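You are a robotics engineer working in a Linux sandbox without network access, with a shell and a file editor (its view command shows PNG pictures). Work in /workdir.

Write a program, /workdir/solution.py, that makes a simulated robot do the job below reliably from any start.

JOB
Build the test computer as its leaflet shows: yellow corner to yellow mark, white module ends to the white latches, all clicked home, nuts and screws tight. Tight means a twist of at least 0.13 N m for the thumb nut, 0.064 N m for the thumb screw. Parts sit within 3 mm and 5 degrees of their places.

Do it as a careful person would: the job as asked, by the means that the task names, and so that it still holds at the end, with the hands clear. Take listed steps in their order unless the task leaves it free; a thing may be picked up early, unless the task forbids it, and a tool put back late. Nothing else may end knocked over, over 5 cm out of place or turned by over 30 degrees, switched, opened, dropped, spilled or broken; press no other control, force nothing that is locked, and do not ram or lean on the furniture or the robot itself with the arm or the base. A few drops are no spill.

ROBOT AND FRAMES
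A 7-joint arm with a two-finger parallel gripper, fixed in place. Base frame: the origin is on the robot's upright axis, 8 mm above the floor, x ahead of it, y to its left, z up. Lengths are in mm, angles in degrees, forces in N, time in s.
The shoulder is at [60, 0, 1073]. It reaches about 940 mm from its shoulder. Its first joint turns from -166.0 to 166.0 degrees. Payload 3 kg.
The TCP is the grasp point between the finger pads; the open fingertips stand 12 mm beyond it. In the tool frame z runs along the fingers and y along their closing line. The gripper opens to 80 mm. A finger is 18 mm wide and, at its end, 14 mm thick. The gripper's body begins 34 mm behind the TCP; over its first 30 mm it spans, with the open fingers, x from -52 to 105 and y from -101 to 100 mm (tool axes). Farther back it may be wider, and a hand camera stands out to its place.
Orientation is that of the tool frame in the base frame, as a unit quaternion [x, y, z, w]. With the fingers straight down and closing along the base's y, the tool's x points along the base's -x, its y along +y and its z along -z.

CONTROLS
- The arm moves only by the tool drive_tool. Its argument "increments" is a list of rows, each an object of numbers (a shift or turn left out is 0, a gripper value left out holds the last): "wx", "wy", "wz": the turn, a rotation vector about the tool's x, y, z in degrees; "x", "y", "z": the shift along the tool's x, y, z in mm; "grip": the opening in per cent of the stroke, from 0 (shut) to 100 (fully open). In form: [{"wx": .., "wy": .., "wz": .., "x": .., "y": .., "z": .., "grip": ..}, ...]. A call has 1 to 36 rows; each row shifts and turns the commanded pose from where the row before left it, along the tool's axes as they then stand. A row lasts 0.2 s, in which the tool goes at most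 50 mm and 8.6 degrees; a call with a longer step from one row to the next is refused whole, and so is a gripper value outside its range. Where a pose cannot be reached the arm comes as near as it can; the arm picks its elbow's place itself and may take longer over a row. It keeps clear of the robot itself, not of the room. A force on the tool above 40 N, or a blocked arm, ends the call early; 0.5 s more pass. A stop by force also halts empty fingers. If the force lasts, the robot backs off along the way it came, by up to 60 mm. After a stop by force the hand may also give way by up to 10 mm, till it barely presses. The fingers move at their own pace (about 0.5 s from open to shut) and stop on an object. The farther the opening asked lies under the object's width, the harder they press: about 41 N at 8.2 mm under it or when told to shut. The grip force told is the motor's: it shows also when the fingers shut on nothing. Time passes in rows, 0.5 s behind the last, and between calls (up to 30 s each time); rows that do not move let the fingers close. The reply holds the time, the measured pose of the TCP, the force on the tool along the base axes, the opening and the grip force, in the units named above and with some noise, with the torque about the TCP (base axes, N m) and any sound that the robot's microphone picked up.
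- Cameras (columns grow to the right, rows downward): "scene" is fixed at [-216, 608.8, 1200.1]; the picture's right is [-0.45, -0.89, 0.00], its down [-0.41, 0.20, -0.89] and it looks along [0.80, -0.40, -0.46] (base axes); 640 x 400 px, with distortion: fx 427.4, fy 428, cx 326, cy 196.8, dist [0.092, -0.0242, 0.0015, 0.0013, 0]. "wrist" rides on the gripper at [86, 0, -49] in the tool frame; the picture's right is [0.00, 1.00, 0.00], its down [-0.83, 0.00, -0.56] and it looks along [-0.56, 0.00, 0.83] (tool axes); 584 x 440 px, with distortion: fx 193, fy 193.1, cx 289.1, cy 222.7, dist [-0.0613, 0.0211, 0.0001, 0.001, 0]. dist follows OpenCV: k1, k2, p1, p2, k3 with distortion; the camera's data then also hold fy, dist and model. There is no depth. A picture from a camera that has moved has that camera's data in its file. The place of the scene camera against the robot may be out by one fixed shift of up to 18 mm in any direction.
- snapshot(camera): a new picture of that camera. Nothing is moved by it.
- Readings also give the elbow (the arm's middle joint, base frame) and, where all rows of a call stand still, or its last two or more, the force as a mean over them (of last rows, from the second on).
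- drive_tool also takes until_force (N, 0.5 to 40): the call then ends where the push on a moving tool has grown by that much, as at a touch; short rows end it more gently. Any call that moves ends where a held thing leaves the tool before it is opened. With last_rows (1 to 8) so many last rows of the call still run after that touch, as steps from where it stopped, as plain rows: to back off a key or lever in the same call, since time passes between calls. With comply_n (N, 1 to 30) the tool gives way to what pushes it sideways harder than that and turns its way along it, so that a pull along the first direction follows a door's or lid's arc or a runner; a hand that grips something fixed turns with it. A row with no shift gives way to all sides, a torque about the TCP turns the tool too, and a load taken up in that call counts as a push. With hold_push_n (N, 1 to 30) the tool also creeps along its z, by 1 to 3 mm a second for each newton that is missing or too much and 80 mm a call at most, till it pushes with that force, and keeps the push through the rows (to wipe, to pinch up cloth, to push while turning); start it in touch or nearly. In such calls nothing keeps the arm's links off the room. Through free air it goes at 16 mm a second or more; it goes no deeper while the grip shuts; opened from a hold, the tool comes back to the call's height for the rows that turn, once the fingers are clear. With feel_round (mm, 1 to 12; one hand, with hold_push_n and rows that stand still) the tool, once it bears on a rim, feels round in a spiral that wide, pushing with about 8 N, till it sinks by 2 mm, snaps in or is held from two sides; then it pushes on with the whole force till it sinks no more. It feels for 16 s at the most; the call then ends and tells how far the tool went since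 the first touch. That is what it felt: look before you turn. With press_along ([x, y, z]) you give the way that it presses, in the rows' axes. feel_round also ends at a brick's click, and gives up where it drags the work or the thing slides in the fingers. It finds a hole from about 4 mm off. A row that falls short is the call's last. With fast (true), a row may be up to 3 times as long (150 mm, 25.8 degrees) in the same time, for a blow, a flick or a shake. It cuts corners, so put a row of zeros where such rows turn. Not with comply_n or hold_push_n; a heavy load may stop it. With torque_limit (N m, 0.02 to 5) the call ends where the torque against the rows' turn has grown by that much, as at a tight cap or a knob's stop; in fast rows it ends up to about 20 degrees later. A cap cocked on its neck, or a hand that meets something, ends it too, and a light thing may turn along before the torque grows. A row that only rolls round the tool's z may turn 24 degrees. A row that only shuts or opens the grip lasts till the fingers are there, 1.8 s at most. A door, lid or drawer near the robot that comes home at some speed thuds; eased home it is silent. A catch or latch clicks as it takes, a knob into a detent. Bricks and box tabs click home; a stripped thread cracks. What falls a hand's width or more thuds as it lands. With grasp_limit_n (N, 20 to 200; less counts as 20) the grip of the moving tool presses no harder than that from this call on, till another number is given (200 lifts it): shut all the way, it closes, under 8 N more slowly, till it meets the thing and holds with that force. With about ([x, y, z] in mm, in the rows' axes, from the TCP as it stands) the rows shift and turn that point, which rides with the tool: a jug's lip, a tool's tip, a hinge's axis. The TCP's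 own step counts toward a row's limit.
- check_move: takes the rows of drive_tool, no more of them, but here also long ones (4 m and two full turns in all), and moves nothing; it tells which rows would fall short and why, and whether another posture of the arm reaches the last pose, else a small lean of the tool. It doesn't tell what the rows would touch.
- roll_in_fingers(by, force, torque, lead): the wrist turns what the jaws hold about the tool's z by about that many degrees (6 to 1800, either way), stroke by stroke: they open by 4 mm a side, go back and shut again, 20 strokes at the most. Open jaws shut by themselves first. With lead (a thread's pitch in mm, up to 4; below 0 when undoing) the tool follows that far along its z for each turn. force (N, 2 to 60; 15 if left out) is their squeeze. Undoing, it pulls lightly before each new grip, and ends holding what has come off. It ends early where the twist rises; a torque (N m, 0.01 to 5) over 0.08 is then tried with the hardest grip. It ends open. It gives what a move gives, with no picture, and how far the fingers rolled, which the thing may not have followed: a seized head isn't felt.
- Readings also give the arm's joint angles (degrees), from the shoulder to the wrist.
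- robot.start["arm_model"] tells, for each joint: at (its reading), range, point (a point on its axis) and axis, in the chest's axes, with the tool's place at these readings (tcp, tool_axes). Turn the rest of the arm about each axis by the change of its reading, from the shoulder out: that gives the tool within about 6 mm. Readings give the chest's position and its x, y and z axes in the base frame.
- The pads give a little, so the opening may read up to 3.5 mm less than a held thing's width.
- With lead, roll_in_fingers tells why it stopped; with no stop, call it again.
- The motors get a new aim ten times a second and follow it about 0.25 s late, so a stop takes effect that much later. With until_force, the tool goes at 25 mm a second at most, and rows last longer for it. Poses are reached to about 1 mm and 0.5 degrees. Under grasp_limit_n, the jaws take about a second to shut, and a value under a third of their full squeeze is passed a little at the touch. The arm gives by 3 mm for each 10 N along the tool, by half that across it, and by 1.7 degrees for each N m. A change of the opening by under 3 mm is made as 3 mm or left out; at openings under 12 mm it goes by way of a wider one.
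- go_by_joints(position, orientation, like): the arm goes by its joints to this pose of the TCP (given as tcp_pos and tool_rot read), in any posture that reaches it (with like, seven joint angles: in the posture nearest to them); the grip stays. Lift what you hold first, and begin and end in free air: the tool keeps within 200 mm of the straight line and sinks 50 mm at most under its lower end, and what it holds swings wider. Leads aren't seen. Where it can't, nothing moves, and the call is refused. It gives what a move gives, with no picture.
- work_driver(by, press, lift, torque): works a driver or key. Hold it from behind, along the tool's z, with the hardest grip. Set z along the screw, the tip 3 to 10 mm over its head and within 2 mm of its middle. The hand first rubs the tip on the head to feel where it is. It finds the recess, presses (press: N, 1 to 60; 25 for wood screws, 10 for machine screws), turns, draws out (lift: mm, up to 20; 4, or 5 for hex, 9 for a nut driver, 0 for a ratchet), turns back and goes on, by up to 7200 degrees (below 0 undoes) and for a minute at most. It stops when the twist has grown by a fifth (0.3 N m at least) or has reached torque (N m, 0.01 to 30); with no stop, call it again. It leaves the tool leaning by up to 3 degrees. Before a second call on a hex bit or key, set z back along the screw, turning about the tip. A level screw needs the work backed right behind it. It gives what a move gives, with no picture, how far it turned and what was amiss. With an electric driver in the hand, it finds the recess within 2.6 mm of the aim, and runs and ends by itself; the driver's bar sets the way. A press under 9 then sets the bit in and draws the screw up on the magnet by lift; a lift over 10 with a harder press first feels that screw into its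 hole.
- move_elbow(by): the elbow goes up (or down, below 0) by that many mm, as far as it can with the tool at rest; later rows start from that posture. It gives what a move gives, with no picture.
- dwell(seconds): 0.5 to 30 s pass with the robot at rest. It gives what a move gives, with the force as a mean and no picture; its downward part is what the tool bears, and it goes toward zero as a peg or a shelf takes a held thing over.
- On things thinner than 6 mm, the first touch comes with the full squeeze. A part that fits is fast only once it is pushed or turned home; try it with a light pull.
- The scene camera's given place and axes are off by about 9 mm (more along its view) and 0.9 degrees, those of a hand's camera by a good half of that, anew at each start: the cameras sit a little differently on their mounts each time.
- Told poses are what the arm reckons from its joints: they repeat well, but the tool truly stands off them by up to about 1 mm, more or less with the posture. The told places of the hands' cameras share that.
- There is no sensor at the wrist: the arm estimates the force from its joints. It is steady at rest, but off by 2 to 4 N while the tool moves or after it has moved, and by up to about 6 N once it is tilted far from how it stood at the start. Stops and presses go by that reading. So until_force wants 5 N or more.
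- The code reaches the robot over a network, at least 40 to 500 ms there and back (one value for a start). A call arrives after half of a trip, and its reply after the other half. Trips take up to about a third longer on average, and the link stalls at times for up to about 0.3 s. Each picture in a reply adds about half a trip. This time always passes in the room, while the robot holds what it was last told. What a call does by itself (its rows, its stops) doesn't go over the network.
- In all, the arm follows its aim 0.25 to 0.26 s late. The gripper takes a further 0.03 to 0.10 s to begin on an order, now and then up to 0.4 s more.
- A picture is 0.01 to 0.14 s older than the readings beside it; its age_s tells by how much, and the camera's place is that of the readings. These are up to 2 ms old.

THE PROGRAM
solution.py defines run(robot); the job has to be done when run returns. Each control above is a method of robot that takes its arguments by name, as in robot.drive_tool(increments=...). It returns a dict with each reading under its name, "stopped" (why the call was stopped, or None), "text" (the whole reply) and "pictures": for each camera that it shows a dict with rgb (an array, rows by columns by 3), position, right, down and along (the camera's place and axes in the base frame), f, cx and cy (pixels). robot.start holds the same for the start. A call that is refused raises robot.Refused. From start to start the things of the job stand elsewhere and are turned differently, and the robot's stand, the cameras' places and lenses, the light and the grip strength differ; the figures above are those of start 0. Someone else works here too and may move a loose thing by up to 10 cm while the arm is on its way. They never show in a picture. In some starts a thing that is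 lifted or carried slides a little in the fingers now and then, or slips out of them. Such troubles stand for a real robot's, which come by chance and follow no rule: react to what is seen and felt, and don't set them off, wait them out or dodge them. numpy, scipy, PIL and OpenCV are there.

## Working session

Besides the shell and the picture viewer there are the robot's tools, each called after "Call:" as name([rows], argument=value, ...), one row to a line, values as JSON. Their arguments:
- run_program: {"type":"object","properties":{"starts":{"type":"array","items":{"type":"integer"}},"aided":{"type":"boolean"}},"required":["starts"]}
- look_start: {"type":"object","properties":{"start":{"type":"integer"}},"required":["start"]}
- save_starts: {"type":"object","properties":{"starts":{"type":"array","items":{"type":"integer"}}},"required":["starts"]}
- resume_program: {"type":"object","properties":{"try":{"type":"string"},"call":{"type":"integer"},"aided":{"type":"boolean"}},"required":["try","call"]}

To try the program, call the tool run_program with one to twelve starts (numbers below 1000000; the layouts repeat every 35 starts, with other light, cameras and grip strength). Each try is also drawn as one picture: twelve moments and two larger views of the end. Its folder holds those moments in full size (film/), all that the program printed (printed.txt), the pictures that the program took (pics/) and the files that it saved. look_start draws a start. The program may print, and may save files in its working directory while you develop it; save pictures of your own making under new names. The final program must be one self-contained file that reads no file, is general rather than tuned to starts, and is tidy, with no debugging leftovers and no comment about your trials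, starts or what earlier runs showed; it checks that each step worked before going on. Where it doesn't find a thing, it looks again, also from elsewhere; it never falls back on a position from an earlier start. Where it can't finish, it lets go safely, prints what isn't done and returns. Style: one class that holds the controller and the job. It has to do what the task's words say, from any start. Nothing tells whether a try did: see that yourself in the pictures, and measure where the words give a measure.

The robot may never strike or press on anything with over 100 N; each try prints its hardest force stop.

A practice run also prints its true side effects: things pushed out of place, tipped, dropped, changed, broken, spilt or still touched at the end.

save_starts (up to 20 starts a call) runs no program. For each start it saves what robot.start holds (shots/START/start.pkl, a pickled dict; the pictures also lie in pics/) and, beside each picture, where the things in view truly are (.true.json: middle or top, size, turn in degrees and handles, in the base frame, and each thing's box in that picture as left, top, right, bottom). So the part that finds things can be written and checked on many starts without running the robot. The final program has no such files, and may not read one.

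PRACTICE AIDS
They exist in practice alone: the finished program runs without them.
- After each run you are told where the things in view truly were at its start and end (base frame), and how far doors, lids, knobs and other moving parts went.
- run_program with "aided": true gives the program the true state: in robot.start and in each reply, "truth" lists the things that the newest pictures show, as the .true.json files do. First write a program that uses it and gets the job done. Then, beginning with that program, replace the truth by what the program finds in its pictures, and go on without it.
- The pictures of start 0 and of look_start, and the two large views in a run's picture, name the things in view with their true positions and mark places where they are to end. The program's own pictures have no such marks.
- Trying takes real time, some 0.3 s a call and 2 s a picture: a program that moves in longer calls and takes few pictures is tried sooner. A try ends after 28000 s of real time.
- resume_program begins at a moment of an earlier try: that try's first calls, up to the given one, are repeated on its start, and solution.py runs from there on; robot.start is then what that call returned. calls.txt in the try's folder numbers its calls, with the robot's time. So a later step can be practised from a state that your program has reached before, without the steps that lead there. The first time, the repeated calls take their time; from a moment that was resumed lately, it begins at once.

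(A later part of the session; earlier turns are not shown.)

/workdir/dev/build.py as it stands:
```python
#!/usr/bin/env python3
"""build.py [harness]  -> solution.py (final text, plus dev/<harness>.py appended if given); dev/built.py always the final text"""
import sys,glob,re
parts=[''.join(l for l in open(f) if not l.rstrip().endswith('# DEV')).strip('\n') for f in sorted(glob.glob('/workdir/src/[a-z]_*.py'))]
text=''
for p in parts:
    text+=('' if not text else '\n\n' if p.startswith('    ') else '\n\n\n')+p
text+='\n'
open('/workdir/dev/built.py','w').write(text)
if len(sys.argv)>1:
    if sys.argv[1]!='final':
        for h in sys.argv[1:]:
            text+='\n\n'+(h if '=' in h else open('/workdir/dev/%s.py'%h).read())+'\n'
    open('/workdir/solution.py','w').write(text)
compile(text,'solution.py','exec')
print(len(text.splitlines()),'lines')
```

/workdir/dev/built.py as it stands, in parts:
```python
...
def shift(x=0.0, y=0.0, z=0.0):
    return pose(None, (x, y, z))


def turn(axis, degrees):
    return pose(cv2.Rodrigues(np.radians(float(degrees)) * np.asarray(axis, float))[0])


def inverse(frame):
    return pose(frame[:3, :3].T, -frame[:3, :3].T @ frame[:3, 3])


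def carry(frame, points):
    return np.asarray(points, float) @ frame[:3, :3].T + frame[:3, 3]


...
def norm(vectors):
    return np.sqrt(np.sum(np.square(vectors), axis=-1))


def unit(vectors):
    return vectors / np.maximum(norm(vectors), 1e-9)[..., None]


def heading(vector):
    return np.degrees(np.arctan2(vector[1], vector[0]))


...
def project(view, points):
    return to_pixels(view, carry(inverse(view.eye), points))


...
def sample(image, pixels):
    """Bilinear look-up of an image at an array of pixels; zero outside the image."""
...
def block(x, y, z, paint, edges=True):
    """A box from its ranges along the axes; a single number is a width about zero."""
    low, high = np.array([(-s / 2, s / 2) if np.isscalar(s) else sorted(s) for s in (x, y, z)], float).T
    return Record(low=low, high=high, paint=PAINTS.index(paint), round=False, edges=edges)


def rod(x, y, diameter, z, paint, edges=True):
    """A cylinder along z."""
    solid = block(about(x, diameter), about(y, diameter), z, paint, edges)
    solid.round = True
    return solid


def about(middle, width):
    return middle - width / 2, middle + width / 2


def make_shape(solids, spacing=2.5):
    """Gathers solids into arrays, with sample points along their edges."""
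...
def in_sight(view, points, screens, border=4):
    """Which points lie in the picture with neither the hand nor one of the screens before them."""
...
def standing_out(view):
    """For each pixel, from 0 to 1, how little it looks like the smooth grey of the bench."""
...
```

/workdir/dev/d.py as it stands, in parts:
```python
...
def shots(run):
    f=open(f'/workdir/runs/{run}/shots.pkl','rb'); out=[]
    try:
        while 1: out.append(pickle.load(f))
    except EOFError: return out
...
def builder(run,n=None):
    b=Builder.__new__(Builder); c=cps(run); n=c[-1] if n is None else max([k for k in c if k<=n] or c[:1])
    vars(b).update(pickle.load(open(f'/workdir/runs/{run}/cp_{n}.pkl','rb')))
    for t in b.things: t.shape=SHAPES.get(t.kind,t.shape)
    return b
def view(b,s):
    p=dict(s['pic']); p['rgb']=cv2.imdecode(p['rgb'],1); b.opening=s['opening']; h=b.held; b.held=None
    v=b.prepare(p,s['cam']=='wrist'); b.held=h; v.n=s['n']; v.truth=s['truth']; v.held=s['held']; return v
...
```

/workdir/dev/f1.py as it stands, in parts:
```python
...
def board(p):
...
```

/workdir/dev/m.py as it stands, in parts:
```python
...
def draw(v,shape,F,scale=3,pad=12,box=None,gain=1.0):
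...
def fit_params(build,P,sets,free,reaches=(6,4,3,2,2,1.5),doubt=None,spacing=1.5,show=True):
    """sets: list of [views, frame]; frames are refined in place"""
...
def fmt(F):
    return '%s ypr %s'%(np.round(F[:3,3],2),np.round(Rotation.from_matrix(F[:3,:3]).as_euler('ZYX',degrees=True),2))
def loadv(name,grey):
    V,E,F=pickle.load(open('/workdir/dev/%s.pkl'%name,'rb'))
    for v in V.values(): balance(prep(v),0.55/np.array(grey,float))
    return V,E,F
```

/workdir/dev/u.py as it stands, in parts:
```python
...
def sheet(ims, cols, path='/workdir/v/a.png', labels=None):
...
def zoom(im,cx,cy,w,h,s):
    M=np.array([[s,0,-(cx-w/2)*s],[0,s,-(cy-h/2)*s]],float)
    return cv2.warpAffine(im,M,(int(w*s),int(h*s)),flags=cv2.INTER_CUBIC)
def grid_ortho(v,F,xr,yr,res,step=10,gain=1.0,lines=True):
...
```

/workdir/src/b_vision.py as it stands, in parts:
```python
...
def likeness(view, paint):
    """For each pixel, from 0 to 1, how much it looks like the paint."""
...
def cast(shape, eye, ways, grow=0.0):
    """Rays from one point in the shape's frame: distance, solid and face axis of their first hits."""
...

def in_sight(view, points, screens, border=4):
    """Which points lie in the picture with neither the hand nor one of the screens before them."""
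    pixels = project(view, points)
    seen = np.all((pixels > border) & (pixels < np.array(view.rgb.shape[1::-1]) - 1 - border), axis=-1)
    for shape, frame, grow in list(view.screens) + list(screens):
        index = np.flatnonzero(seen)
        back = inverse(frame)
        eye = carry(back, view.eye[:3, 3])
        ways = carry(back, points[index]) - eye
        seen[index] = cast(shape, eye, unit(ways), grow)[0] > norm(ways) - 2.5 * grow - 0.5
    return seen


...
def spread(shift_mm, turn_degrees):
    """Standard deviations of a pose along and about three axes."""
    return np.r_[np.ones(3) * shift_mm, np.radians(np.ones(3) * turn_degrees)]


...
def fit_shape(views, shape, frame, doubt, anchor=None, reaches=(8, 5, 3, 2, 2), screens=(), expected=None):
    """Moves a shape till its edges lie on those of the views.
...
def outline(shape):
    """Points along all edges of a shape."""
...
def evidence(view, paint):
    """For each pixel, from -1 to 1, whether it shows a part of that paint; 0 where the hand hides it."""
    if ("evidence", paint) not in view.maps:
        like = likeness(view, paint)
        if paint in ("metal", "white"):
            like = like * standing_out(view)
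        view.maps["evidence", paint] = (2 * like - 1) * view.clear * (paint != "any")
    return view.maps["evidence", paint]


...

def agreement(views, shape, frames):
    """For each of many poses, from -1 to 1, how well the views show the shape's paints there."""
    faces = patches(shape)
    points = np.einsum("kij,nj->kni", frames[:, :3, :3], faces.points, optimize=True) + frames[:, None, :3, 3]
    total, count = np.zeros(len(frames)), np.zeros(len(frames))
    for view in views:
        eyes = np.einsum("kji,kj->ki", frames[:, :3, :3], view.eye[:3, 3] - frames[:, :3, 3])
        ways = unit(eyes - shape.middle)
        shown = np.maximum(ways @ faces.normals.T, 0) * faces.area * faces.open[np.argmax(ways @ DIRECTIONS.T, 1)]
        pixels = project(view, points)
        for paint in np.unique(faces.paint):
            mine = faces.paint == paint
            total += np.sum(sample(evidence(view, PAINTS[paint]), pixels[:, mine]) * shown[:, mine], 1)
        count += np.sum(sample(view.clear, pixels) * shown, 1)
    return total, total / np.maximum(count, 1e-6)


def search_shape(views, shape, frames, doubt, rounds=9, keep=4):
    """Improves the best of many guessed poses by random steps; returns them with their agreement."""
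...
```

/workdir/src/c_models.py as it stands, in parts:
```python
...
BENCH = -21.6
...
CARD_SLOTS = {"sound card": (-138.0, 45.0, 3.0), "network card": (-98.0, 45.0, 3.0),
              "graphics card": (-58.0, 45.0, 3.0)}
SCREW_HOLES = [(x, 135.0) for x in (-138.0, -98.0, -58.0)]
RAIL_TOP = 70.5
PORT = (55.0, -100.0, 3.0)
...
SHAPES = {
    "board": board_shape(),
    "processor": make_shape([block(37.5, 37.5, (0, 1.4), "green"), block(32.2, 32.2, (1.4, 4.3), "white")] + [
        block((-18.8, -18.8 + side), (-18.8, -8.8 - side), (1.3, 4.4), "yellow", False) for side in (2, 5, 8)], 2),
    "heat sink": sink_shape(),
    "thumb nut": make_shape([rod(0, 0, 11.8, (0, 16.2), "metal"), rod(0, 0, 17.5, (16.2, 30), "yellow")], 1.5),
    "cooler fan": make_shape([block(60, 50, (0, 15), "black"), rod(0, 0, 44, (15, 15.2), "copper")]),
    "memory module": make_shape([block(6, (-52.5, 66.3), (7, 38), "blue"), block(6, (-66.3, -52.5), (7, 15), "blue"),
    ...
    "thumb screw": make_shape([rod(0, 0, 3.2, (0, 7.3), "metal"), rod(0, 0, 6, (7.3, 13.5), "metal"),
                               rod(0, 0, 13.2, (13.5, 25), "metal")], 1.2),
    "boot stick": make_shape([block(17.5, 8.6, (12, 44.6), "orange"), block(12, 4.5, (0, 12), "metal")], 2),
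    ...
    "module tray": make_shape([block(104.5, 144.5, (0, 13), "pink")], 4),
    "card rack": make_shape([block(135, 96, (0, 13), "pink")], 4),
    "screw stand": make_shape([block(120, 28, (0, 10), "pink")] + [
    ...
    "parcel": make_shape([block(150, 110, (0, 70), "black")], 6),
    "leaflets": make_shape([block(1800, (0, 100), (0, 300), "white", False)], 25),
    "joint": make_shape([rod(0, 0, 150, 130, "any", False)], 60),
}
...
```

View /workdir/v/a.png

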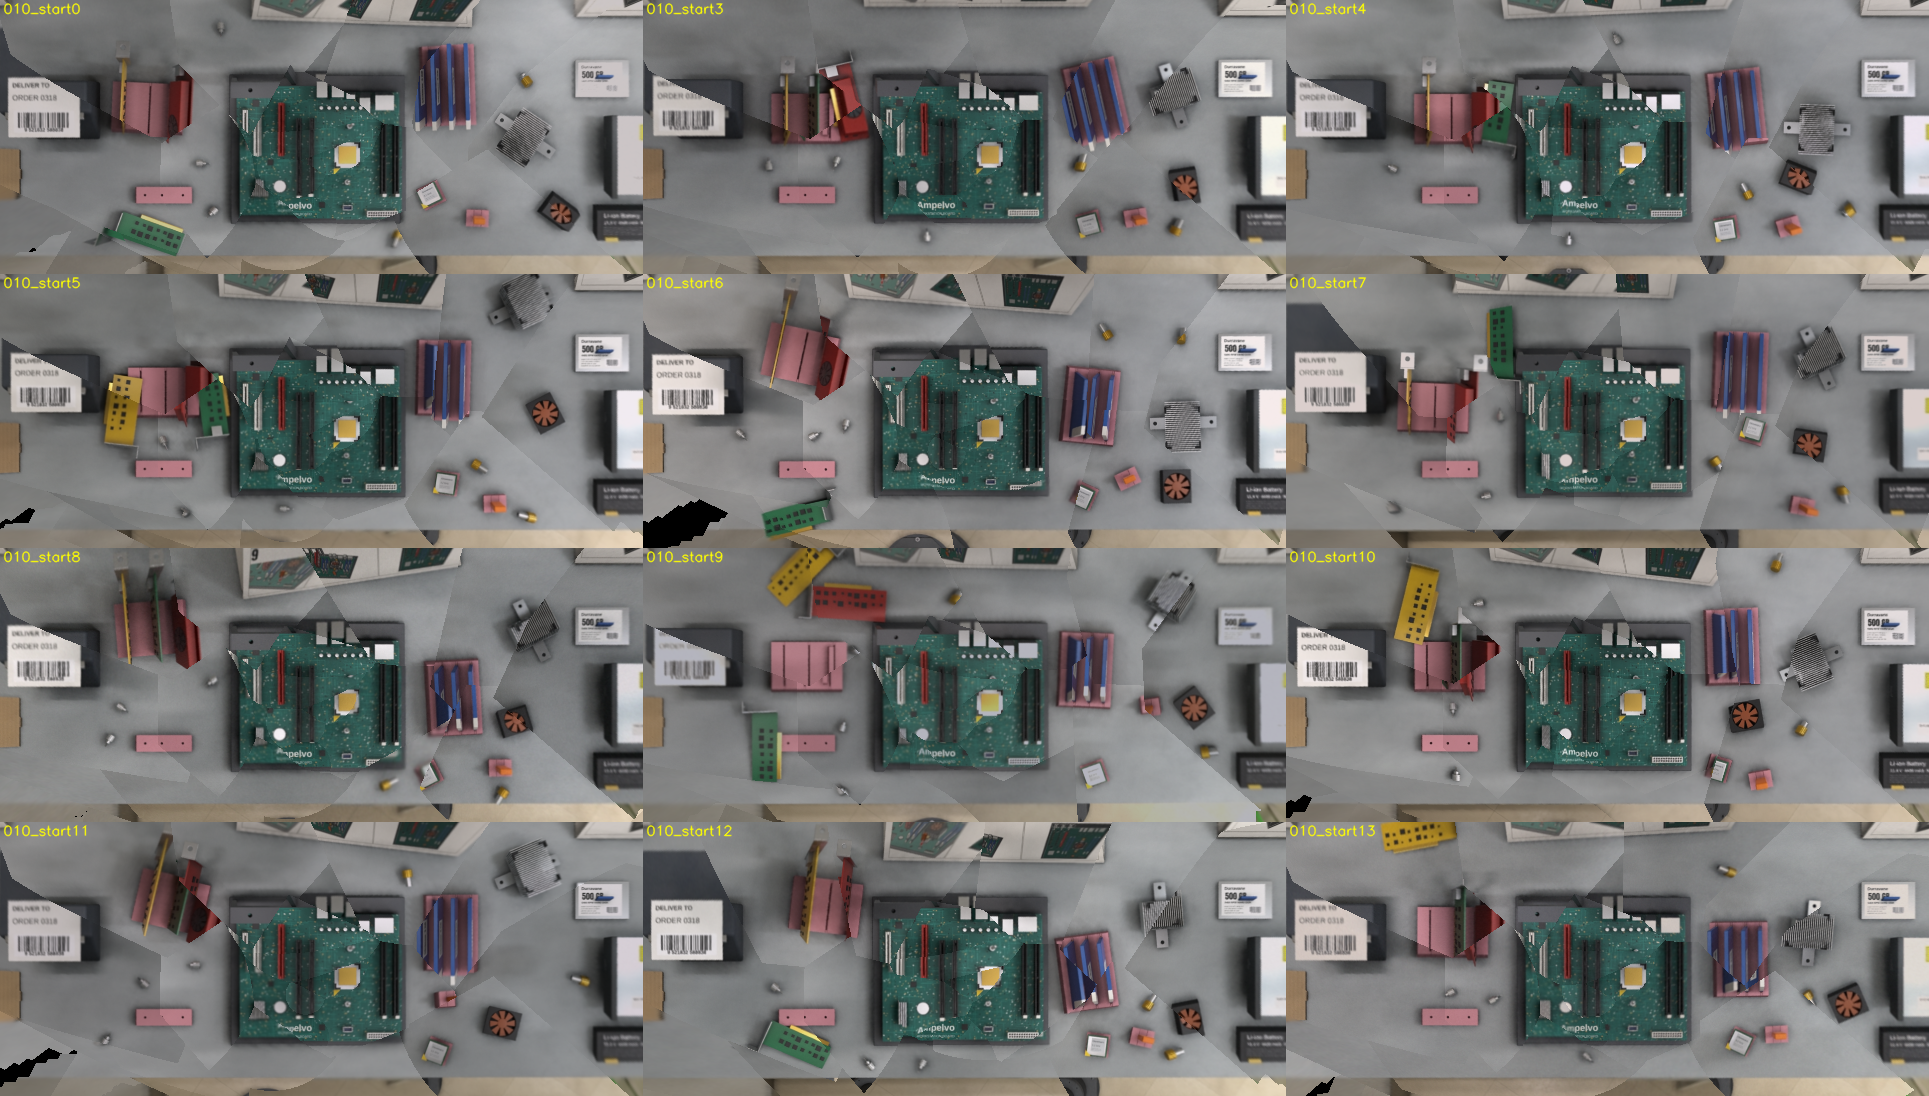

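```bash
cd /workdir && python3 -c "
import sys; sys.path[:0]=['dev']
from d import *
R=['010_start%d'%k for k in (0,3,4,5,6,7,8,9,10,11,12,13)]+['009_start1','009_start2']
D={}
for r in R:
    b=builder(r); T={}
    for s in shots(r):
        for t in s['truth'] or []: T[t['name']]=t
    for n,t in T.items():
        D.setdefault(n,[]).append(np.r_[carry(inverse(b.board@shift(z=BENCH)),t['centre']),(t['yaw']-heading(b.board[:,0])+180)%360-180,t['size']])
for n,a in D.items():
    a=np.array(a); print(n,len(a),'min',a.min(0)[:4].round(1),'max',a.max(0)[:4].round(1),'meanz',a[:,2].mean().round(1),'size',a[0,4:])
print(T['processor'])
"
```

```text
processor 14 min [ 214.4 -143.9   14.4  -25.5] max [286.4  -9.4  16.1  27.3] meanz 15.2 size [38. 38.  4.]
heat sink 14 min [ 382.7    9.9   19.4 -155.6] max [425.9 229.1  21.4 114.6] meanz 20.7 size [ 80. 124.  41.]
thumb nut 14 min [ 133.7 -166.     8.3 -141. ] max [497.7 259.4   9.4 165.6] meanz 8.9 size [18. 18. 30.]
cooler fan 14 min [ 272.7 -110.6    7.4 -156.5] max [464.8  28.5   8.4 171.4] meanz 7.9 size [60. 50. 16.]
long memory module 14 min [277.1   8.8  24.3  -6.4] max [301.1 131.6  25.4  12.8] meanz 24.9 size [  6. 133.  38.]
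graphics card 14 min [-302.5 -171.9   10.8  -27.5] max [-189.4  184.9   41.4  179.8] meanz 32.8 size [ 22. 168.  69.]
network card 14 min [-374.7 -163.8    5.8 -166.4] max [-186.3  163.8   41.4  179.6] meanz 23.3 size [ 18. 147.  69.]
sound card 14 min [-367.2   20.     5.8 -170.5] max [-257.   274.2   41.3  179.6] meanz 29.5 size [ 18. 157.  69.]
thumb screw 14 min [-410.9 -164.6    6.4 -166.6] max [-60.9  92.1   7.4 151. ] meanz 7.0 size [14. 14. 25.]
boot stick 14 min [ 245.1 -147.2   26.4  -11.9] max [375.7  -8.2  28.4  24.6] meanz 27.4 size [18.  9. 45.]
mainboard test frame 1 min [-0.3  8.3 45.6  0.5] max [-0.3  8.3 45.6  0.5] meanz 45.6 size [330. 282.  92.]
pink screw stand 1 min [-290.2  -80.1    4.8    0.5] max [-290.2  -80.1    4.8    0.5] meanz 4.8 size [108.  30.  11.]
label 1 min [-470.5   29.5   74.9    0.5] max [-470.5   29.5   74.9    0.5] meanz 74.9 size [90. 75.  0.]
label feeder 1 min [-470.4   75.5   36.9    0.5] max [-470.4   75.5   36.9    0.5] meanz 36.9 size [120. 118.  75.]
card holder 1 min [-290.9   64.3    8.8    0.5] max [-290.9   64.3    8.8    0.5] meanz 8.8 size [135.  96.  19.]
leaflet 1 min [ -0.5 353.  132.6   0.5] max [ -0.5 353.  132.6   0.5] meanz 132.6 size [420. 193. 265.]
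memory holder 1 min [254.9  79.7   5.4   0.5] max [254.9  79.7   5.4   0.5] meanz 5.4 size [104. 145.  13.]
processor rest 1 min [ 228.9 -120.4    5.5    0.5] max [ 228.9 -120.4    5.5    0.5] meanz 5.5 size [44. 44. 13.]
{'name': 'processor', 'centre': [521.0, 28.0, 762.0], 'size': [38.0, 38.0, 4.0], 'yaw': -47.0, 'tilt': 0, 'foot_top_z': [760.0, 764.0]}
```

```bash
cd /workdir && cat > dev/f4.py <<'EOF'
from m import *
V,E,F=loadv('s4',(142,148,144))
B=shift(259.7,456.3,765.5-21.6)@turn(Z,-13.01)
vs=[v for k,v in V.items() if k[:3] in('gfx','snd')]
sets=[[vs,B@shift(-290,-80,0)]]
def stand(p): return [block(p.w,p.d,(0,p.h),'pink')]+[rod(x,p.y,p.D,(p.h,p.h+.05),'any') for x in(-p.s,0,p.s)]
P=fit_params(stand,dict(w=108,d=30,h=11,s=36,D=4.5,y=0),sets,['w','d','h','s','D','y']); print(fmt(inverse(B)@sets[0][1]))
ims=[draw(V[k],make_shape(stand(Record(**P))),sets[0][1],450) for k in('gfx_-90_v','snd_0_t')]
R=B@shift(-290,65,0)
V2,E,F=loadv('s2',(118,132,138)); B2=shift(454.5,278.5,768.6-21.6)@turn(Z,-47.46)
sets=[[vs,R],[[V2[k] for k in('top5','top6','cal3','cal7','top0')],B2@shift(-290,65,0)]]
def rack(p): return [block(p.w,p.d,(0,p.h),'pink'),block((p.r0,p.r1),p.rl,(p.h,p.rh),'pink')]+[block(about(x,p.g),p.gl,(p.h,p.h+.05),'any') for x in(-p.s,0,p.s)]
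P=fit_params(rack,dict(w=135,d=96,h=13,s=45,g=2.5,gl=85,r0=32,r1=42,rl=80,rh=19),sets,['w','d','h','s','g','gl','r0','r1','rl','rh']); print(fmt(inverse(B)@sets[0][1]))
ims+=[grid_ortho(V['gfx_0_v'],sets[0][1]@shift(z=13),(-75,75),(-60,60),0.25,lines=False),grid_ortho(V['gfx_90_v'],sets[0][1]@shift(z=13),(-75,75),(-60,60),0.25,lines=False),grid_ortho(V2['top6'],sets[1][1]@shift(z=13),(-75,75),(-60,60),0.25,lines=False),grid_ortho(V['gfx_90_v'],B@shift(-138,45,31.7),(-30,30),(-60,60),0.25,lines=False)]
sheet(ims,3)
EOF
python3 dev/f4.py
```

```text
w=107.20, d=29.69, h=10.60, s=37.76, D=3.70, y=-0.09
[-290.5   -79.33    0.23] ypr [-0.13  0.   -0.  ]
w=134.09, d=96.05, h=12.62, s=45.03, g=2.75, gl=85.68, r0=31.55?, r1=43.73, rl=79.13?, rh=21.49
[-290.23   64.78   -0.53] ypr [-0.22 -0.   -0.  ]
```

View /workdir/v/a.png

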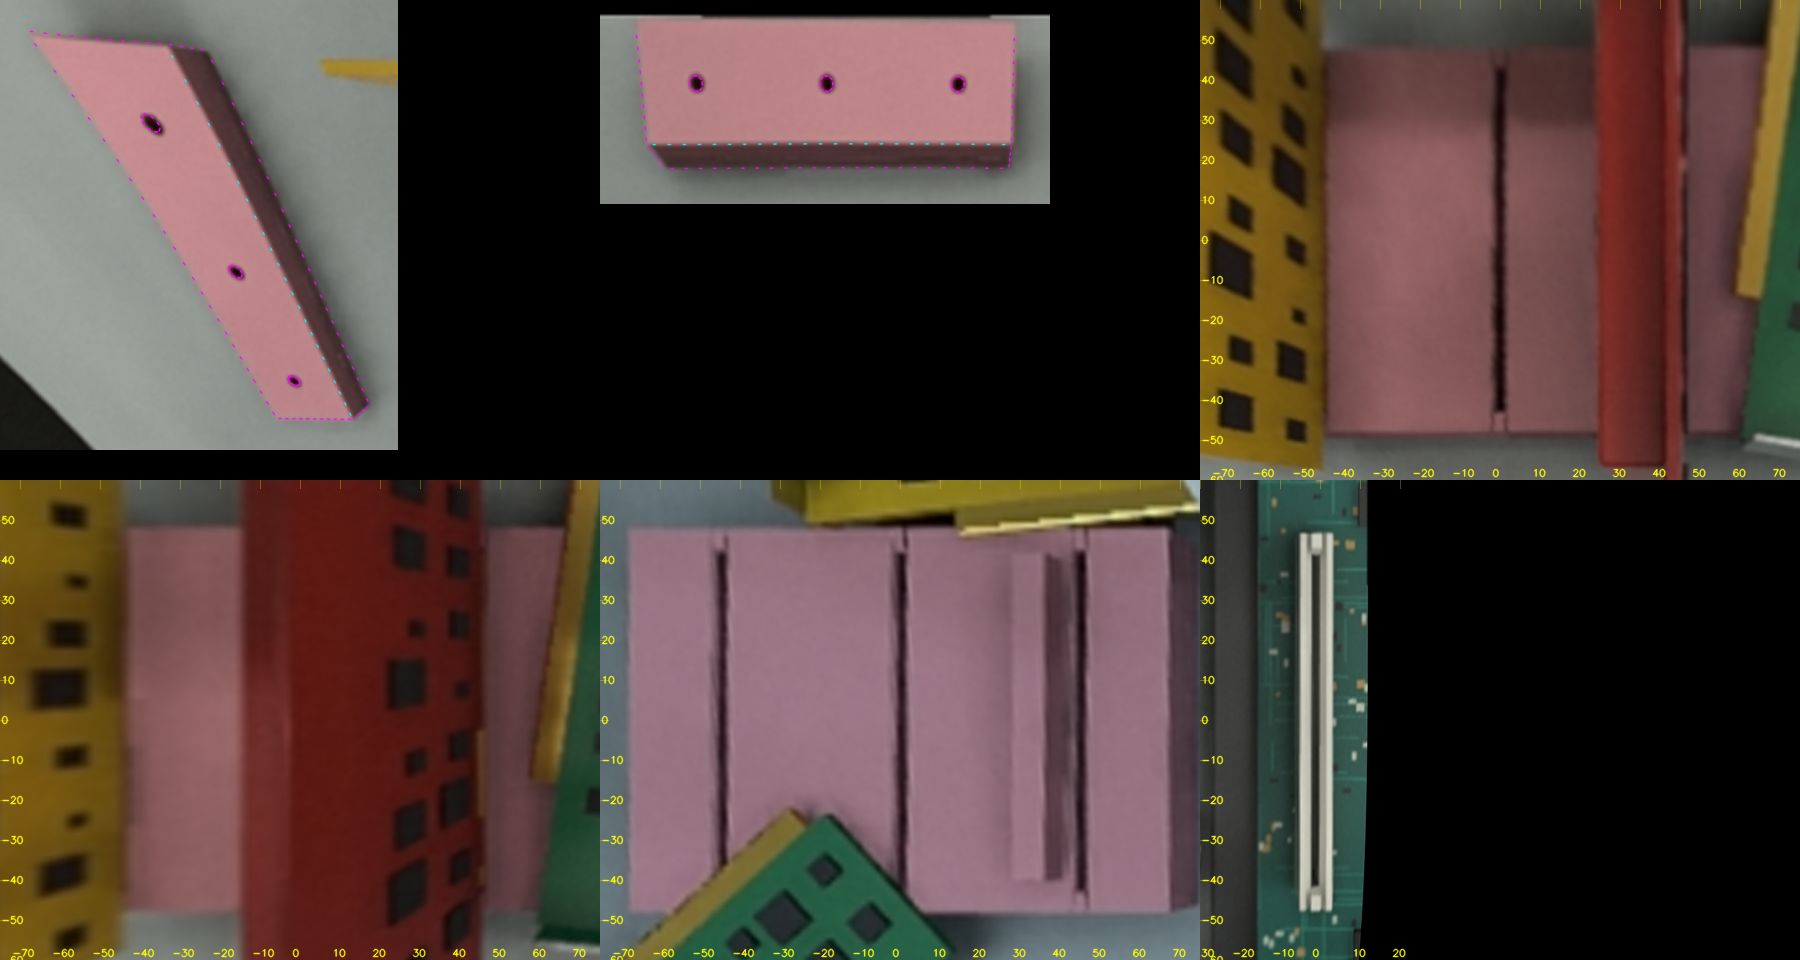

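```bash
cd /workdir && python3 - <<'EOF'
s=open('src/c_models.py').read()
a=s.index('    "card rack"'); b=s.index('    "joint"')
s=s[:a]+'''    "card rack": make_shape([block(134.5, 96, (0, 12.8), "pink"), block((32, 40), 80, (12.8, 19), "pink")] + [
        block(about(x, 2.7), 85.6, (12.8, 12.85), "any") for x, _, _ in RACK_SLOTS.values()], 4),
    "screw stand": make_shape([block(107.5, 29.8, (0, 10.8), "pink")] + [
        rod(x, 0, 3.8, (10.8, 10.85), "any") for x in (-38, 0, 38)]),
    "label feeder": make_shape([block(120, 118, (0, 74), "black"), block(90, (-84, -9), (74, 75), "any")], 6),
    "leaflet": make_shape([block(420, (0, 2), (0, 297), "white"), block(400, (2, 60), (30, 290), "any", False)], 12),
'''+s[b:]
s=s.replace('''RAIL_TOP = 70.5''','''RACK_SLOTS = {"sound card": (-45.0, 0.0, 6.0), "network card": (0.0, 0.0, 6.0), "graphics card": (45.0, 0.0, 6.0)}
RAIL_TOP = 70.5''')
s=s.replace('17.5, (16.2, 30)','17.7, (16.2, 30)').replace('13.2, (13.5, 25)','13.5, (13.5, 25)').replace('block(60, 50, (0, 15), "black"), rod(0, 0, 44, (15, 15.2), "copper")','block(60, 50, (0, 15.3), "black"), rod(0, 0, 44, (15.3, 15.6), "copper")')
s=s.replace('''    "joint"''','''    "leaflets": make_shape([block(1800, (0, 100), (0, 300), "white", False)], 25),
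    "joint"''')
open('src/c_models.py','w').write(s)
EOF
python3 dev/build.py; cat >> dev/d.py <<'EOF'
SURVEYS=['010_start0','009_start1','009_start2']+['010_start%d'%k for k in range(3,14)]
def truths(vs):
    T={}
    for v in vs:
        for t in v.truth or []: T[t['name'],tuple(np.round(np.array(t['centre'])/6))]=t
    out=[]
    for t in T.values():
        if not any(o['name']==t['name'] and norm(np.subtract(o['centre'],t['centre']))<9 for o in out): out.append(t)
    return out
EOF
python3 -c "
import sys; sys.path[:0]=['dev']
from d import *
ims=[]
for r in SURVEYS:
    b=builder(r); vs=[view(b,s) for s in shots(r)]
    for t in truths(vs):
        if t['name']=='thumb screw':
            c=np.array(t['centre']); ok=[v for v in vs if in_sight(v,c[None],[(SHAPES['board'],b.board,1)],12)[0]]
            ok.sort(key=lambda v:-unit(v.eye[:3,3]-c)[2]**2/norm(v.eye[:3,3]-c))
            for v in ok[:2]:
                p=project(v,c); ims.append(zoom(np.clip(v.image*255,0,255).astype(np.uint8),*p,44,44,2))
            v=ok[0]; ims.append(zoom((standing_out(v)*255).astype(np.uint8),*project(v,c),44,44,2))
sheet(ims,18)
"
```

```text
1033 lines
```

View /workdir/v/a.png

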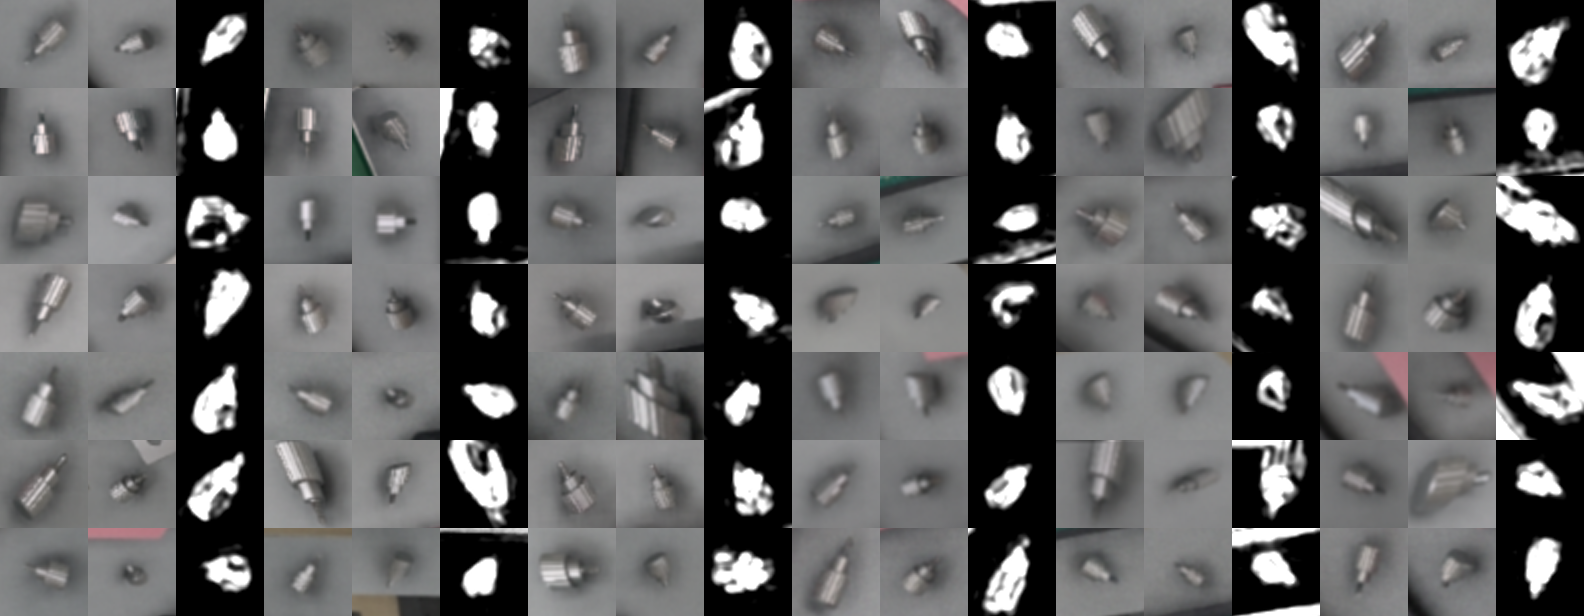

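```bash
cd /workdir && cat > src/d_finding.py <<'EOF'
# ---------------------------------------------------------------- finding things

def joined(members):
    """One shape from kinds and their offsets."""
    return make_shape([Record(**{**vars(solid), "low": solid.low + offset, "high": solid.high + offset})
                       for kind, offset in members for solid in SHAPES[kind].solids], 3)


GROUPS = {"modules in their tray": [("module tray", (0, 0, 0))] + [("memory module", (x, 0, 6)) for x in (-39, -13, 13, 39)],
          "processor on its stand": [("processor stand", (0, 0, 0)), ("processor", (0, 0, 13))],
          "stick in its stand": [("stick stand", (0, 0, 0)), ("boot stick", (0, 0, 5))]}
SHAPES.update({name: joined(members) for name, members in GROUPS.items()})


def resting(kind, *tilts):
    """The poses in which a thing with these tilts touches a level at zero, under its middle."""
    frames = [tilt @ shift(*-SHAPES[kind].middle) for tilt in tilts or [np.eye(4)]]
    return [shift(z=-carry(frame, outline(SHAPES[kind]))[:, 2].min()) @ frame for frame in frames]


def traits(kind, paint, radius, *tilts):
    """How a thing is found: by its paint, as a spot of some radius, in one of its resting poses."""
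    return kind, Record(paint=paint, radius=radius, rests=resting(kind, *tilts))


UPRIGHT, FLAT = np.eye(4), (turn(Y, 90), turn(Y, -90))
TRAITS = dict([
    traits("label feeder", "black", 35), traits("modules in their tray", "blue", 35),
    traits("stick in its stand", "orange", 6), traits("cooler fan", "copper", 14), traits("heat sink", "metal", 22),
    traits("graphics card", "red", 20, *FLAT), traits("network card", "green", 18, *FLAT),
    traits("sound card", "yellow", 20, *FLAT), traits("card rack", "pink", 35), traits("screw stand", "pink", 14),
    traits("processor on its stand", "white", 12), traits("thumb nut", "yellow", 6, FLAT[0], UPRIGHT, turn(X, 180)),
    traits("thumb screw", "metal", 6, FLAT[0], turn(X, 180)), traits("processor", "white", 12),
    traits("memory module", "blue", 16, *FLAT), traits("boot stick", "orange", 7, turn(X, 90), turn(Y, 90), turn(X, 180))])
LEVEL = (1e-3, 1e-3)


def sharpness(view, points):
    """How well a view shows these places on the bench: best from near and from straight above."""
    toward = view.eye[:3, 3] - points
    return (toward[..., 2] / norm(toward)) ** 3 * (200 / norm(toward)) ** 2


def best_views(views, place, screens, count=3):
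    ring = place + np.array([(0, 0, 0), (12, 0, 0), (-12, 0, 0), (0, 12, 0), (0, -12, 0)])
    worth = [sharpness(view, place) * np.mean(in_sight(view, ring, screens)) ** 2 for view in views]
    return [views[k] for k in np.argsort(worth)[::-1][:count] if worth[k] > 0.15 * max(worth)]


def spots(views, kind, grid, screens):
    """Places of a level grid (3 mm wide) where the views show a thing's paint and none of the screens."""
    trait = TRAITS[kind]
    points = grid.reshape(-1, 3) + Z * carry(trait.rests[0], SHAPES[kind].middle)[2] * 1.3
    pixels = [project(view, points) for view in views]
    weights = np.array([sharpness(view, points) * sample(view.clear, at) for view, at in zip(views, pixels)])
    values = np.array([sample(showing(view, trait.paint), at) for view, at in zip(views, pixels)])
    hot = np.sum(weights * values, 0) > 0.1 * np.sum(weights, 0)
    for view, weight in zip(views, weights):
        index = np.flatnonzero(hot & (weight > 0.03))
        weight[index] *= in_sight(view, points[index], [(shape, frame, 3.0) for shape, frame, _ in screens], slack=0)
        weight[weight <= 0.03] = 0
    votes = (hot * np.sum(weights * values, 0) / (np.sum(weights, 0) + 0.08)).reshape(grid.shape[:2])
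    votes = cv2.GaussianBlur(votes, (0, 0), trait.radius / 4.5, borderType=cv2.BORDER_CONSTANT)
    peaks = np.flatnonzero((votes == ndimage.maximum_filter(votes, 2 * (trait.radius // 3) + 5)) & (votes > 0.12))
    return points[peaks[np.argsort(-votes.ravel()[peaks])]]


def judge(views, kind, frame, doubt, screens, reaches=(5, 3, 2, 1.5)):
    """Fits a thing from a guessed pose; its merit tells how well its edges and paints then agree."""
    frame, score = fit_shape(views, SHAPES[kind], frame, doubt, reaches=reaches, screens=screens)
    share = agreement(views, SHAPES[kind], frame[None], screens)[1][0]
    return Record(frame=frame, score=score, share=share, merit=score * max(0.0, 0.5 + share / 2) ** 2)


def identify(views, kind, place, level, screens):
    """The best pose for a thing that lies near a place on the bench."""
    size = SHAPES[kind].size.max()
    loose = kind in CARD_SLOTS or kind == "memory module"
    doubt = spread((8, 8, 3), (6, 6, 8)) if loose else spread((size / 14, size / 14, 0.4), (*LEVEL, 8))
    offsets = [(0, 0)] + (size > 90) * [(x, y) for x in (-20, 0, 20) for y in (-20, 0, 20) if x or y]
    found = []
    for rest in TRAITS[kind].rests:
        guesses = [shift(place[0] + x, place[1] + y, level + 3 * loose) @ turn(Z, yaw) @ rest
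                   for yaw in range(0, 360, 15) for x, y in offsets]
        found += [judge(views, kind, each.frame, doubt, screens)
                  for each in search_shape(views, SHAPES[kind], guesses, doubt, keep=6 if size < 30 else 3)]
    return max(found, key=lambda each: each.merit)
EOF
python3 - <<'EOF'
s=open('/workdir/src/b_vision.py').read()
s=s.replace("def in_sight(view, points, screens, border=4):","def in_sight(view, points, screens, border=4, slack=2.5):").replace("norm(ways) - 2.5 * grow - 0.5","norm(ways) - slack * grow - 0.5")
s=s.replace('''        like = likeness(view, paint)
        if paint in ("metal", "white"):
            like = like * standing_out(view)
        view.maps["evidence", paint] = (2 * like - 1) * view.clear * (paint != "any")
    return view.maps["evidence", paint]
''','''        view.maps["evidence", paint] = (2 * showing(view, paint) - 1) * view.clear * (paint != "any")
    return view.maps["evidence", paint]


def showing(view, paint):
    """Like likeness, but the bench does not pass for metal or white."""
    return likeness(view, paint) * (standing_out(view) if paint in ("metal", "white") else 1)
''')
s=s.replace("def agreement(views, shape, frames):","def agreement(views, shape, frames, screens=()):").replace('''        pixels = project(view, points)
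        for paint in np.unique(faces.paint):''','''        if screens:
            shown = shown * in_sight(view, points.reshape(-1, 3), screens).reshape(shown.shape)
        pixels = project(view, points)
        for paint in np.unique(faces.paint):''')
s=s.replace('''    for shape, frame, grow in list(view.screens) + list(screens):
        index = np.flatnonzero(seen)
        back = inverse(frame)
        eye = carry(back, view.eye[:3, 3])
        ways = carry(back, points[index]) - eye
        seen[index] = cast(shape, eye, unit(ways), grow)[0] > norm(ways) - slack * grow - 0.5
''','''    lengths = norm(points - view.eye[:3, 3])
    ways = unit(points - view.eye[:3, 3])
    for shape, frame, grow in list(view.screens) + list(screens):
        middle = carry(frame, shape.middle) - view.eye[:3, 3]
        index = np.flatnonzero(seen & (middle @ middle - (ways @ middle) ** 2 < np.sum((shape.size / 2 + grow) ** 2)))
        if len(index):
            first = cast(shape, carry(inverse(frame), view.eye[:3, 3]), ways[index] @ frame[:3, :3], grow)[0]
            seen[index] = first > lengths[index] - slack * grow - 0.5
''')
open('/workdir/src/b_vision.py','w').write(s)
EOF
python3 dev/build.py; cat > dev/t3.py <<'EOF'
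from d import *
TN={'modules in their tray':'memory holder','stick in its stand':'boot stick','processor on its stand':'processor'}
ims=[];lab=[]
for r in [SURVEYS[int(a)] for a in sys.argv[1:]]:
    b=builder(r); vs=[view(b,s) for s in shots(r)]; T=truths(vs)
    grid=carry(b.board,np.stack(np.meshgrid(np.arange(-540,530,3.),np.arange(-215,320,3.),BENCH),-1)[:,:,0])
    scr=[(SHAPES['board'],b.board,1.0)]
    print(r)
    for kind,n in [("label feeder",1),("modules in their tray",1),("stick in its stand",1),("cooler fan",1),("heat sink",1),("card rack",1),("graphics card",1),("network card",1),("sound card",1),("screw stand",1),("processor on its stand",1),("thumb nut",2),("thumb screw",3)]:
        t=time.time(); P=spots(vs,kind,grid,scr); t1=time.time(); res=[]
        for i,p in enumerate(P[:n+3]):
            bv=best_views(vs,p,scr)
            if bv: x=identify(bv,kind,p,b.bench,scr); x.v=bv; x.i=i; res.append(x)
        if kind in RACK_SLOTS:
            for a in (0,180):
              for lean in (-5,0,5):
                F=rack@turn(Z,a)@shift(*RACK_SLOTS[kind])@turn(Y,lean); bv=best_views(vs,F[:3,3]+30*Z,scr,4); x=judge(bv,kind,F,spread(2,3),scr); x.v=bv; x.i='r'; res.append(x)
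        res.sort(key=lambda x:-x.merit)
        tc=[np.array(t['centre']) for t in T if t['name']==TN.get(kind,kind)]
        def err(x): return min([norm((carry(x.frame,SHAPES[kind].middle)-c)[:2]) for c in tc] or [-1])
        print('  %-14s %d %.1f+%.1fs '%(kind[:14],len(P),t1-t,time.time()-t1),' | '.join('#%s e%.0f m%.2f s%.2f a%.2f'%(x.i,err(x),x.merit,x.score,x.share) for x in res[:n+1]))
        for x in res[:n]:
            ims.append(draw(x.v[0],SHAPES[kind],x.frame,120,8,scr)); scr.append((SHAPES[kind],x.frame,1.0))
        if kind=='card rack': rack=res[0].frame
sheet(ims,16)
EOF
python3 dev/t3.py 2 7 9
```

```text
1128 lines
009_start2Traceback (most recent call last):
  File "/workdir/dev/t3.py", line 13, in <module>
    if bv: x=identify(bv,kind,p,b.bench,scr); x.v=bv; x.i=i; res.append(x)
             ~~~~~~~~^^^^^^^^^^^^^^^^^^^^^^^
  File "/workdir/dev/built.py", line 827, in identify
    offsets = [(0, 0)] + (size > 90) * [(x, y) for x in (-20, 0, 20) for y in (-20, 0, 20) if x or y]
                         ~~~~~~~~~~~~^~~~~~~~~~~~~~~~~~~~~~~~~~~~~~~~~~~~~~~~~~~~~~~~~~~~~~~~~~~~~~~~
TypeError: can't multiply sequence by non-int of type 'numpy.bool'
```

View /workdir/v/a.png

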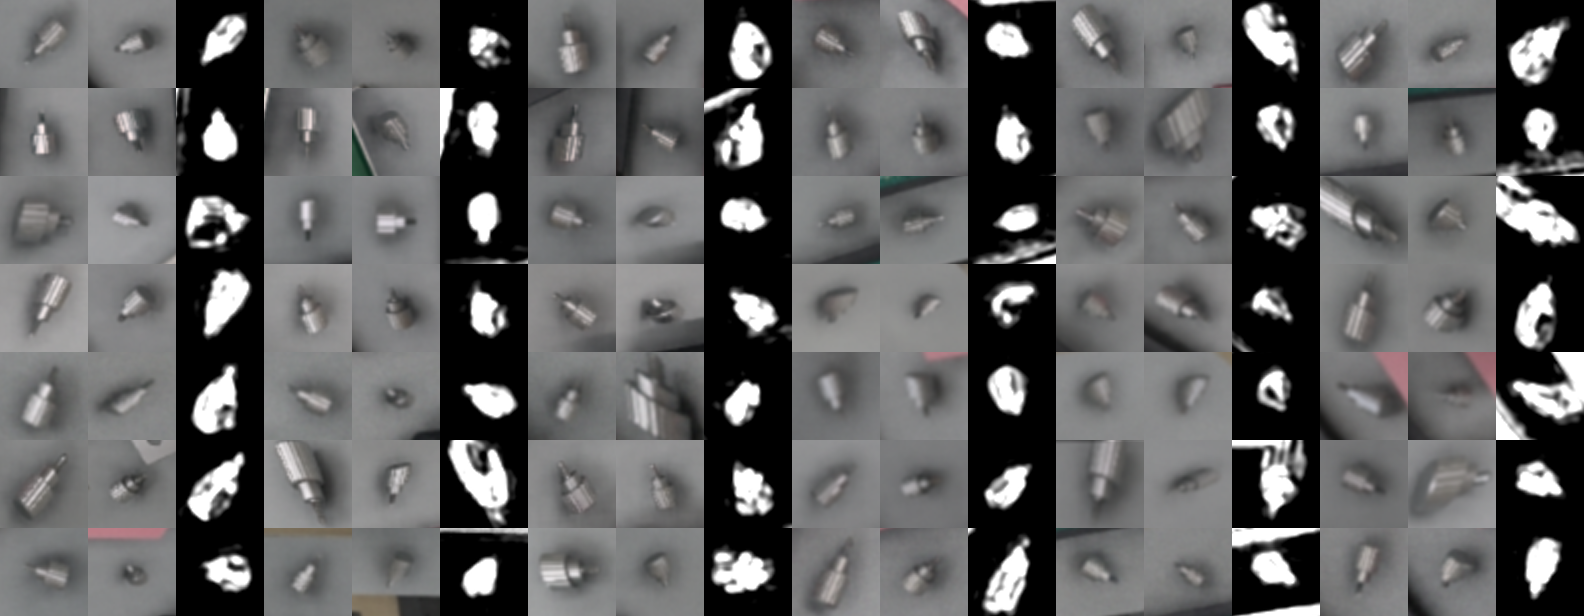

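```bash
cd /workdir && python3 - <<'EOF'
s=open('src/d_finding.py').read()
s=s.replace("offsets = [(0, 0)] + (size > 90) * [(x, y) for x in (-20, 0, 20) for y in (-20, 0, 20) if x or y]","offsets = list(itertools.product((-20, 0, 20) if size > 90 else (0,), repeat=2))")
open('src/d_finding.py','w').write(s)
EOF
export OMP_NUM_THREADS=1 OPENBLAS_NUM_THREADS=1; python3 dev/build.py; python3 dev/t3.py 2 7 9
```

```text
1128 lines
009_start2
  label feeder   17 0.3+0.6s  #0 e11 m0.26 s0.44 a0.54 | #2 e580 m0.02 s0.12 a-0.11
  modules in the 1 0.1+0.4s  #0 e0 m0.13 s0.39 a0.17
  stick in its s 1 0.1+0.1s  #0 e1 m0.28 s0.44 a0.59
  cooler fan     2 0.1+0.2s  #0 e1 m0.58 s0.64 a0.89 | #1 e677 m0.03 s0.19 a-0.15
  heat sink      37 0.4+0.5s  #0 e1 m0.28 s0.56 a0.41 | #1 e153 m0.08 s0.14 a0.51
  card rack      2 0.1+0.4s  #0 e-1 m0.42 s0.56 a0.74 | #1 e-1 m0.01 s0.09 a-0.31
  graphics card  2 0.1+0.9s  #1 e1 m0.31 s0.44 a0.68 | #0 e1 m0.30 s0.43 a0.68
  network card   1 0.1+0.6s  #0 e1 m0.34 s0.47 a0.71 | #r e85 m0.00 s0.06 a-0.57
  sound card     3 0.1+1.1s  #0 e1 m0.41 s0.47 a0.87 | #2 e708 m0.02 s0.21 a-0.37
  screw stand    2 0.1+0.3s  #0 e-1 m0.70 s0.72 a0.97 | #1 e-1 m0.00 s0.07 a-0.63
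  processor on i 37 0.3+0.7s  #2 e2 m0.07 s0.24 a0.07 | #0 e370 m0.00 s0.02 a-0.09
  thumb nut      4 0.1+1.2s  #3 e2 m0.26 s0.45 a0.52 | #2 e1 m0.25 s0.51 a0.41 | #1 e544 m0.14 s0.16 a0.89
  thumb screw    105 0.4+2.7s  #4 e696 m0.52 s0.52 a1.00 | #1 e399 m0.35 s0.35 a0.99 | #0 e2 m0.31 s0.40 a0.77 | #2 e223 m0.30 s0.30 a0.98
010_start7
  label feeder   18 0.2+0.6s  #0 e-1 m0.08 s0.16 a0.45 | #1 e-1 m0.02 s0.09 a-0.06
  modules in the 1 0.1+0.3s  #0 e-1 m0.18 s0.34 a0.47
  stick in its s 2 0.1+0.2s  #0 e1 m0.25 s0.38 a0.63 | #1 e736 m0.04 s0.08 a0.33
  cooler fan     1 0.1+0.2s  #0 e1 m0.52 s0.58 a0.89
  heat sink      36 0.4+0.5s  #2 e1 m0.23 s0.48 a0.40 | #3 e522 m0.09 s0.18 a0.44
  card rack      2 0.1+0.3s  #0 e-1 m0.07 s0.22 a0.14 | #1 e-1 m0.01 s0.08 a-0.20
  graphics card  2 0.1+1.0s  #r e0 m0.20 s0.37 a0.48 | #r e0 m0.20 s0.37 a0.48
  network card   1 0.1+0.5s  #0 e1 m0.33 s0.43 a0.76 | #r e190 m0.00 s0.02 a-0.99
  sound card     2 0.1+0.9s  #r e0 m0.17 s0.44 a0.24 | #r e0 m0.17 s0.44 a0.24
  screw stand    3 0.1+0.5s  #0 e-1 m0.61 s0.62 a0.98 | #2 e-1 m0.14 s0.25 a0.50
  processor on i 37 0.3+0.6s  #0 e273 m0.01 s0.07 a-0.17 | #1 e559 m0.00 s0.02 a-0.38
  thumb nut      6 0.1+2.0s  #0 e2 m0.25 s0.40 a0.57 | #1 e1 m0.21 s0.44 a0.39 | #3 e477 m0.03 s0.14 a-0.09
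  thumb screw    95 0.3+2.4s  #0 e602 m0.32 s0.36 a0.90 | #1 e233 m0.24 s0.26 a0.92 | #3 e343 m0.23 s0.26 a0.88 | #5 e318 m0.23 s0.27 a0.83
010_start9
  label feeder   17 0.2+0.4s  #0 e-1 m0.19 s0.30 a0.61 | #2 e-1 m0.03 s0.07 a0.35
  modules in the 1 0.1+0.3s  #0 e-1 m0.07 s0.25 a0.02
  stick in its s 1 0.1+0.1s  #0 e0 m0.14 s0.26 a0.46
  cooler fan     1 0.1+0.2s  #0 e1 m0.32 s0.42 a0.74
  heat sink      38 0.4+0.5s  #0 e282 m0.09 s0.15 a0.56 | #3 e515 m0.04 s0.11 a0.26
  card rack      2 0.1+0.3s  #0 e-1 m0.51 s0.54 a0.95 | #1 e-1 m0.02 s0.10 a-0.07
  graphics card  2 0.1+0.8s  #1 e1 m0.20 s0.33 a0.56 | #0 e3 m0.15 s0.26 a0.54
  network card   2 0.1+0.6s  #0 e85 m0.19 s0.25 a0.71 | #1 e1 m0.14 s0.27 a0.44
  sound card     3 0.1+1.2s  #0 e0 m0.36 s0.42 a0.85 | #1 e271 m0.01 s0.11 a-0.48
  screw stand    4 0.1+0.5s  #0 e-1 m0.51 s0.57 a0.88 | #2 e-1 m0.06 s0.26 a0.00
  processor on i 32 0.3+0.5s  #0 e383 m0.01 s0.05 a-0.31 | #3 e3 m0.01 s0.10 a-0.54
  thumb nut      4 0.1+1.5s  #1 e0 m0.18 s0.34 a0.45 | #2 e0 m0.15 s0.36 a0.30 | #0 e302 m0.10 s0.12 a0.83
  thumb screw    101 0.3+2.7s  #1 e395 m0.24 s0.26 a0.92 | #0 e187 m0.21 s0.25 a0.85 | #3 e690 m0.20 s0.25 a0.77 | #2 e581 m0.19 s0.24 a0.79
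```

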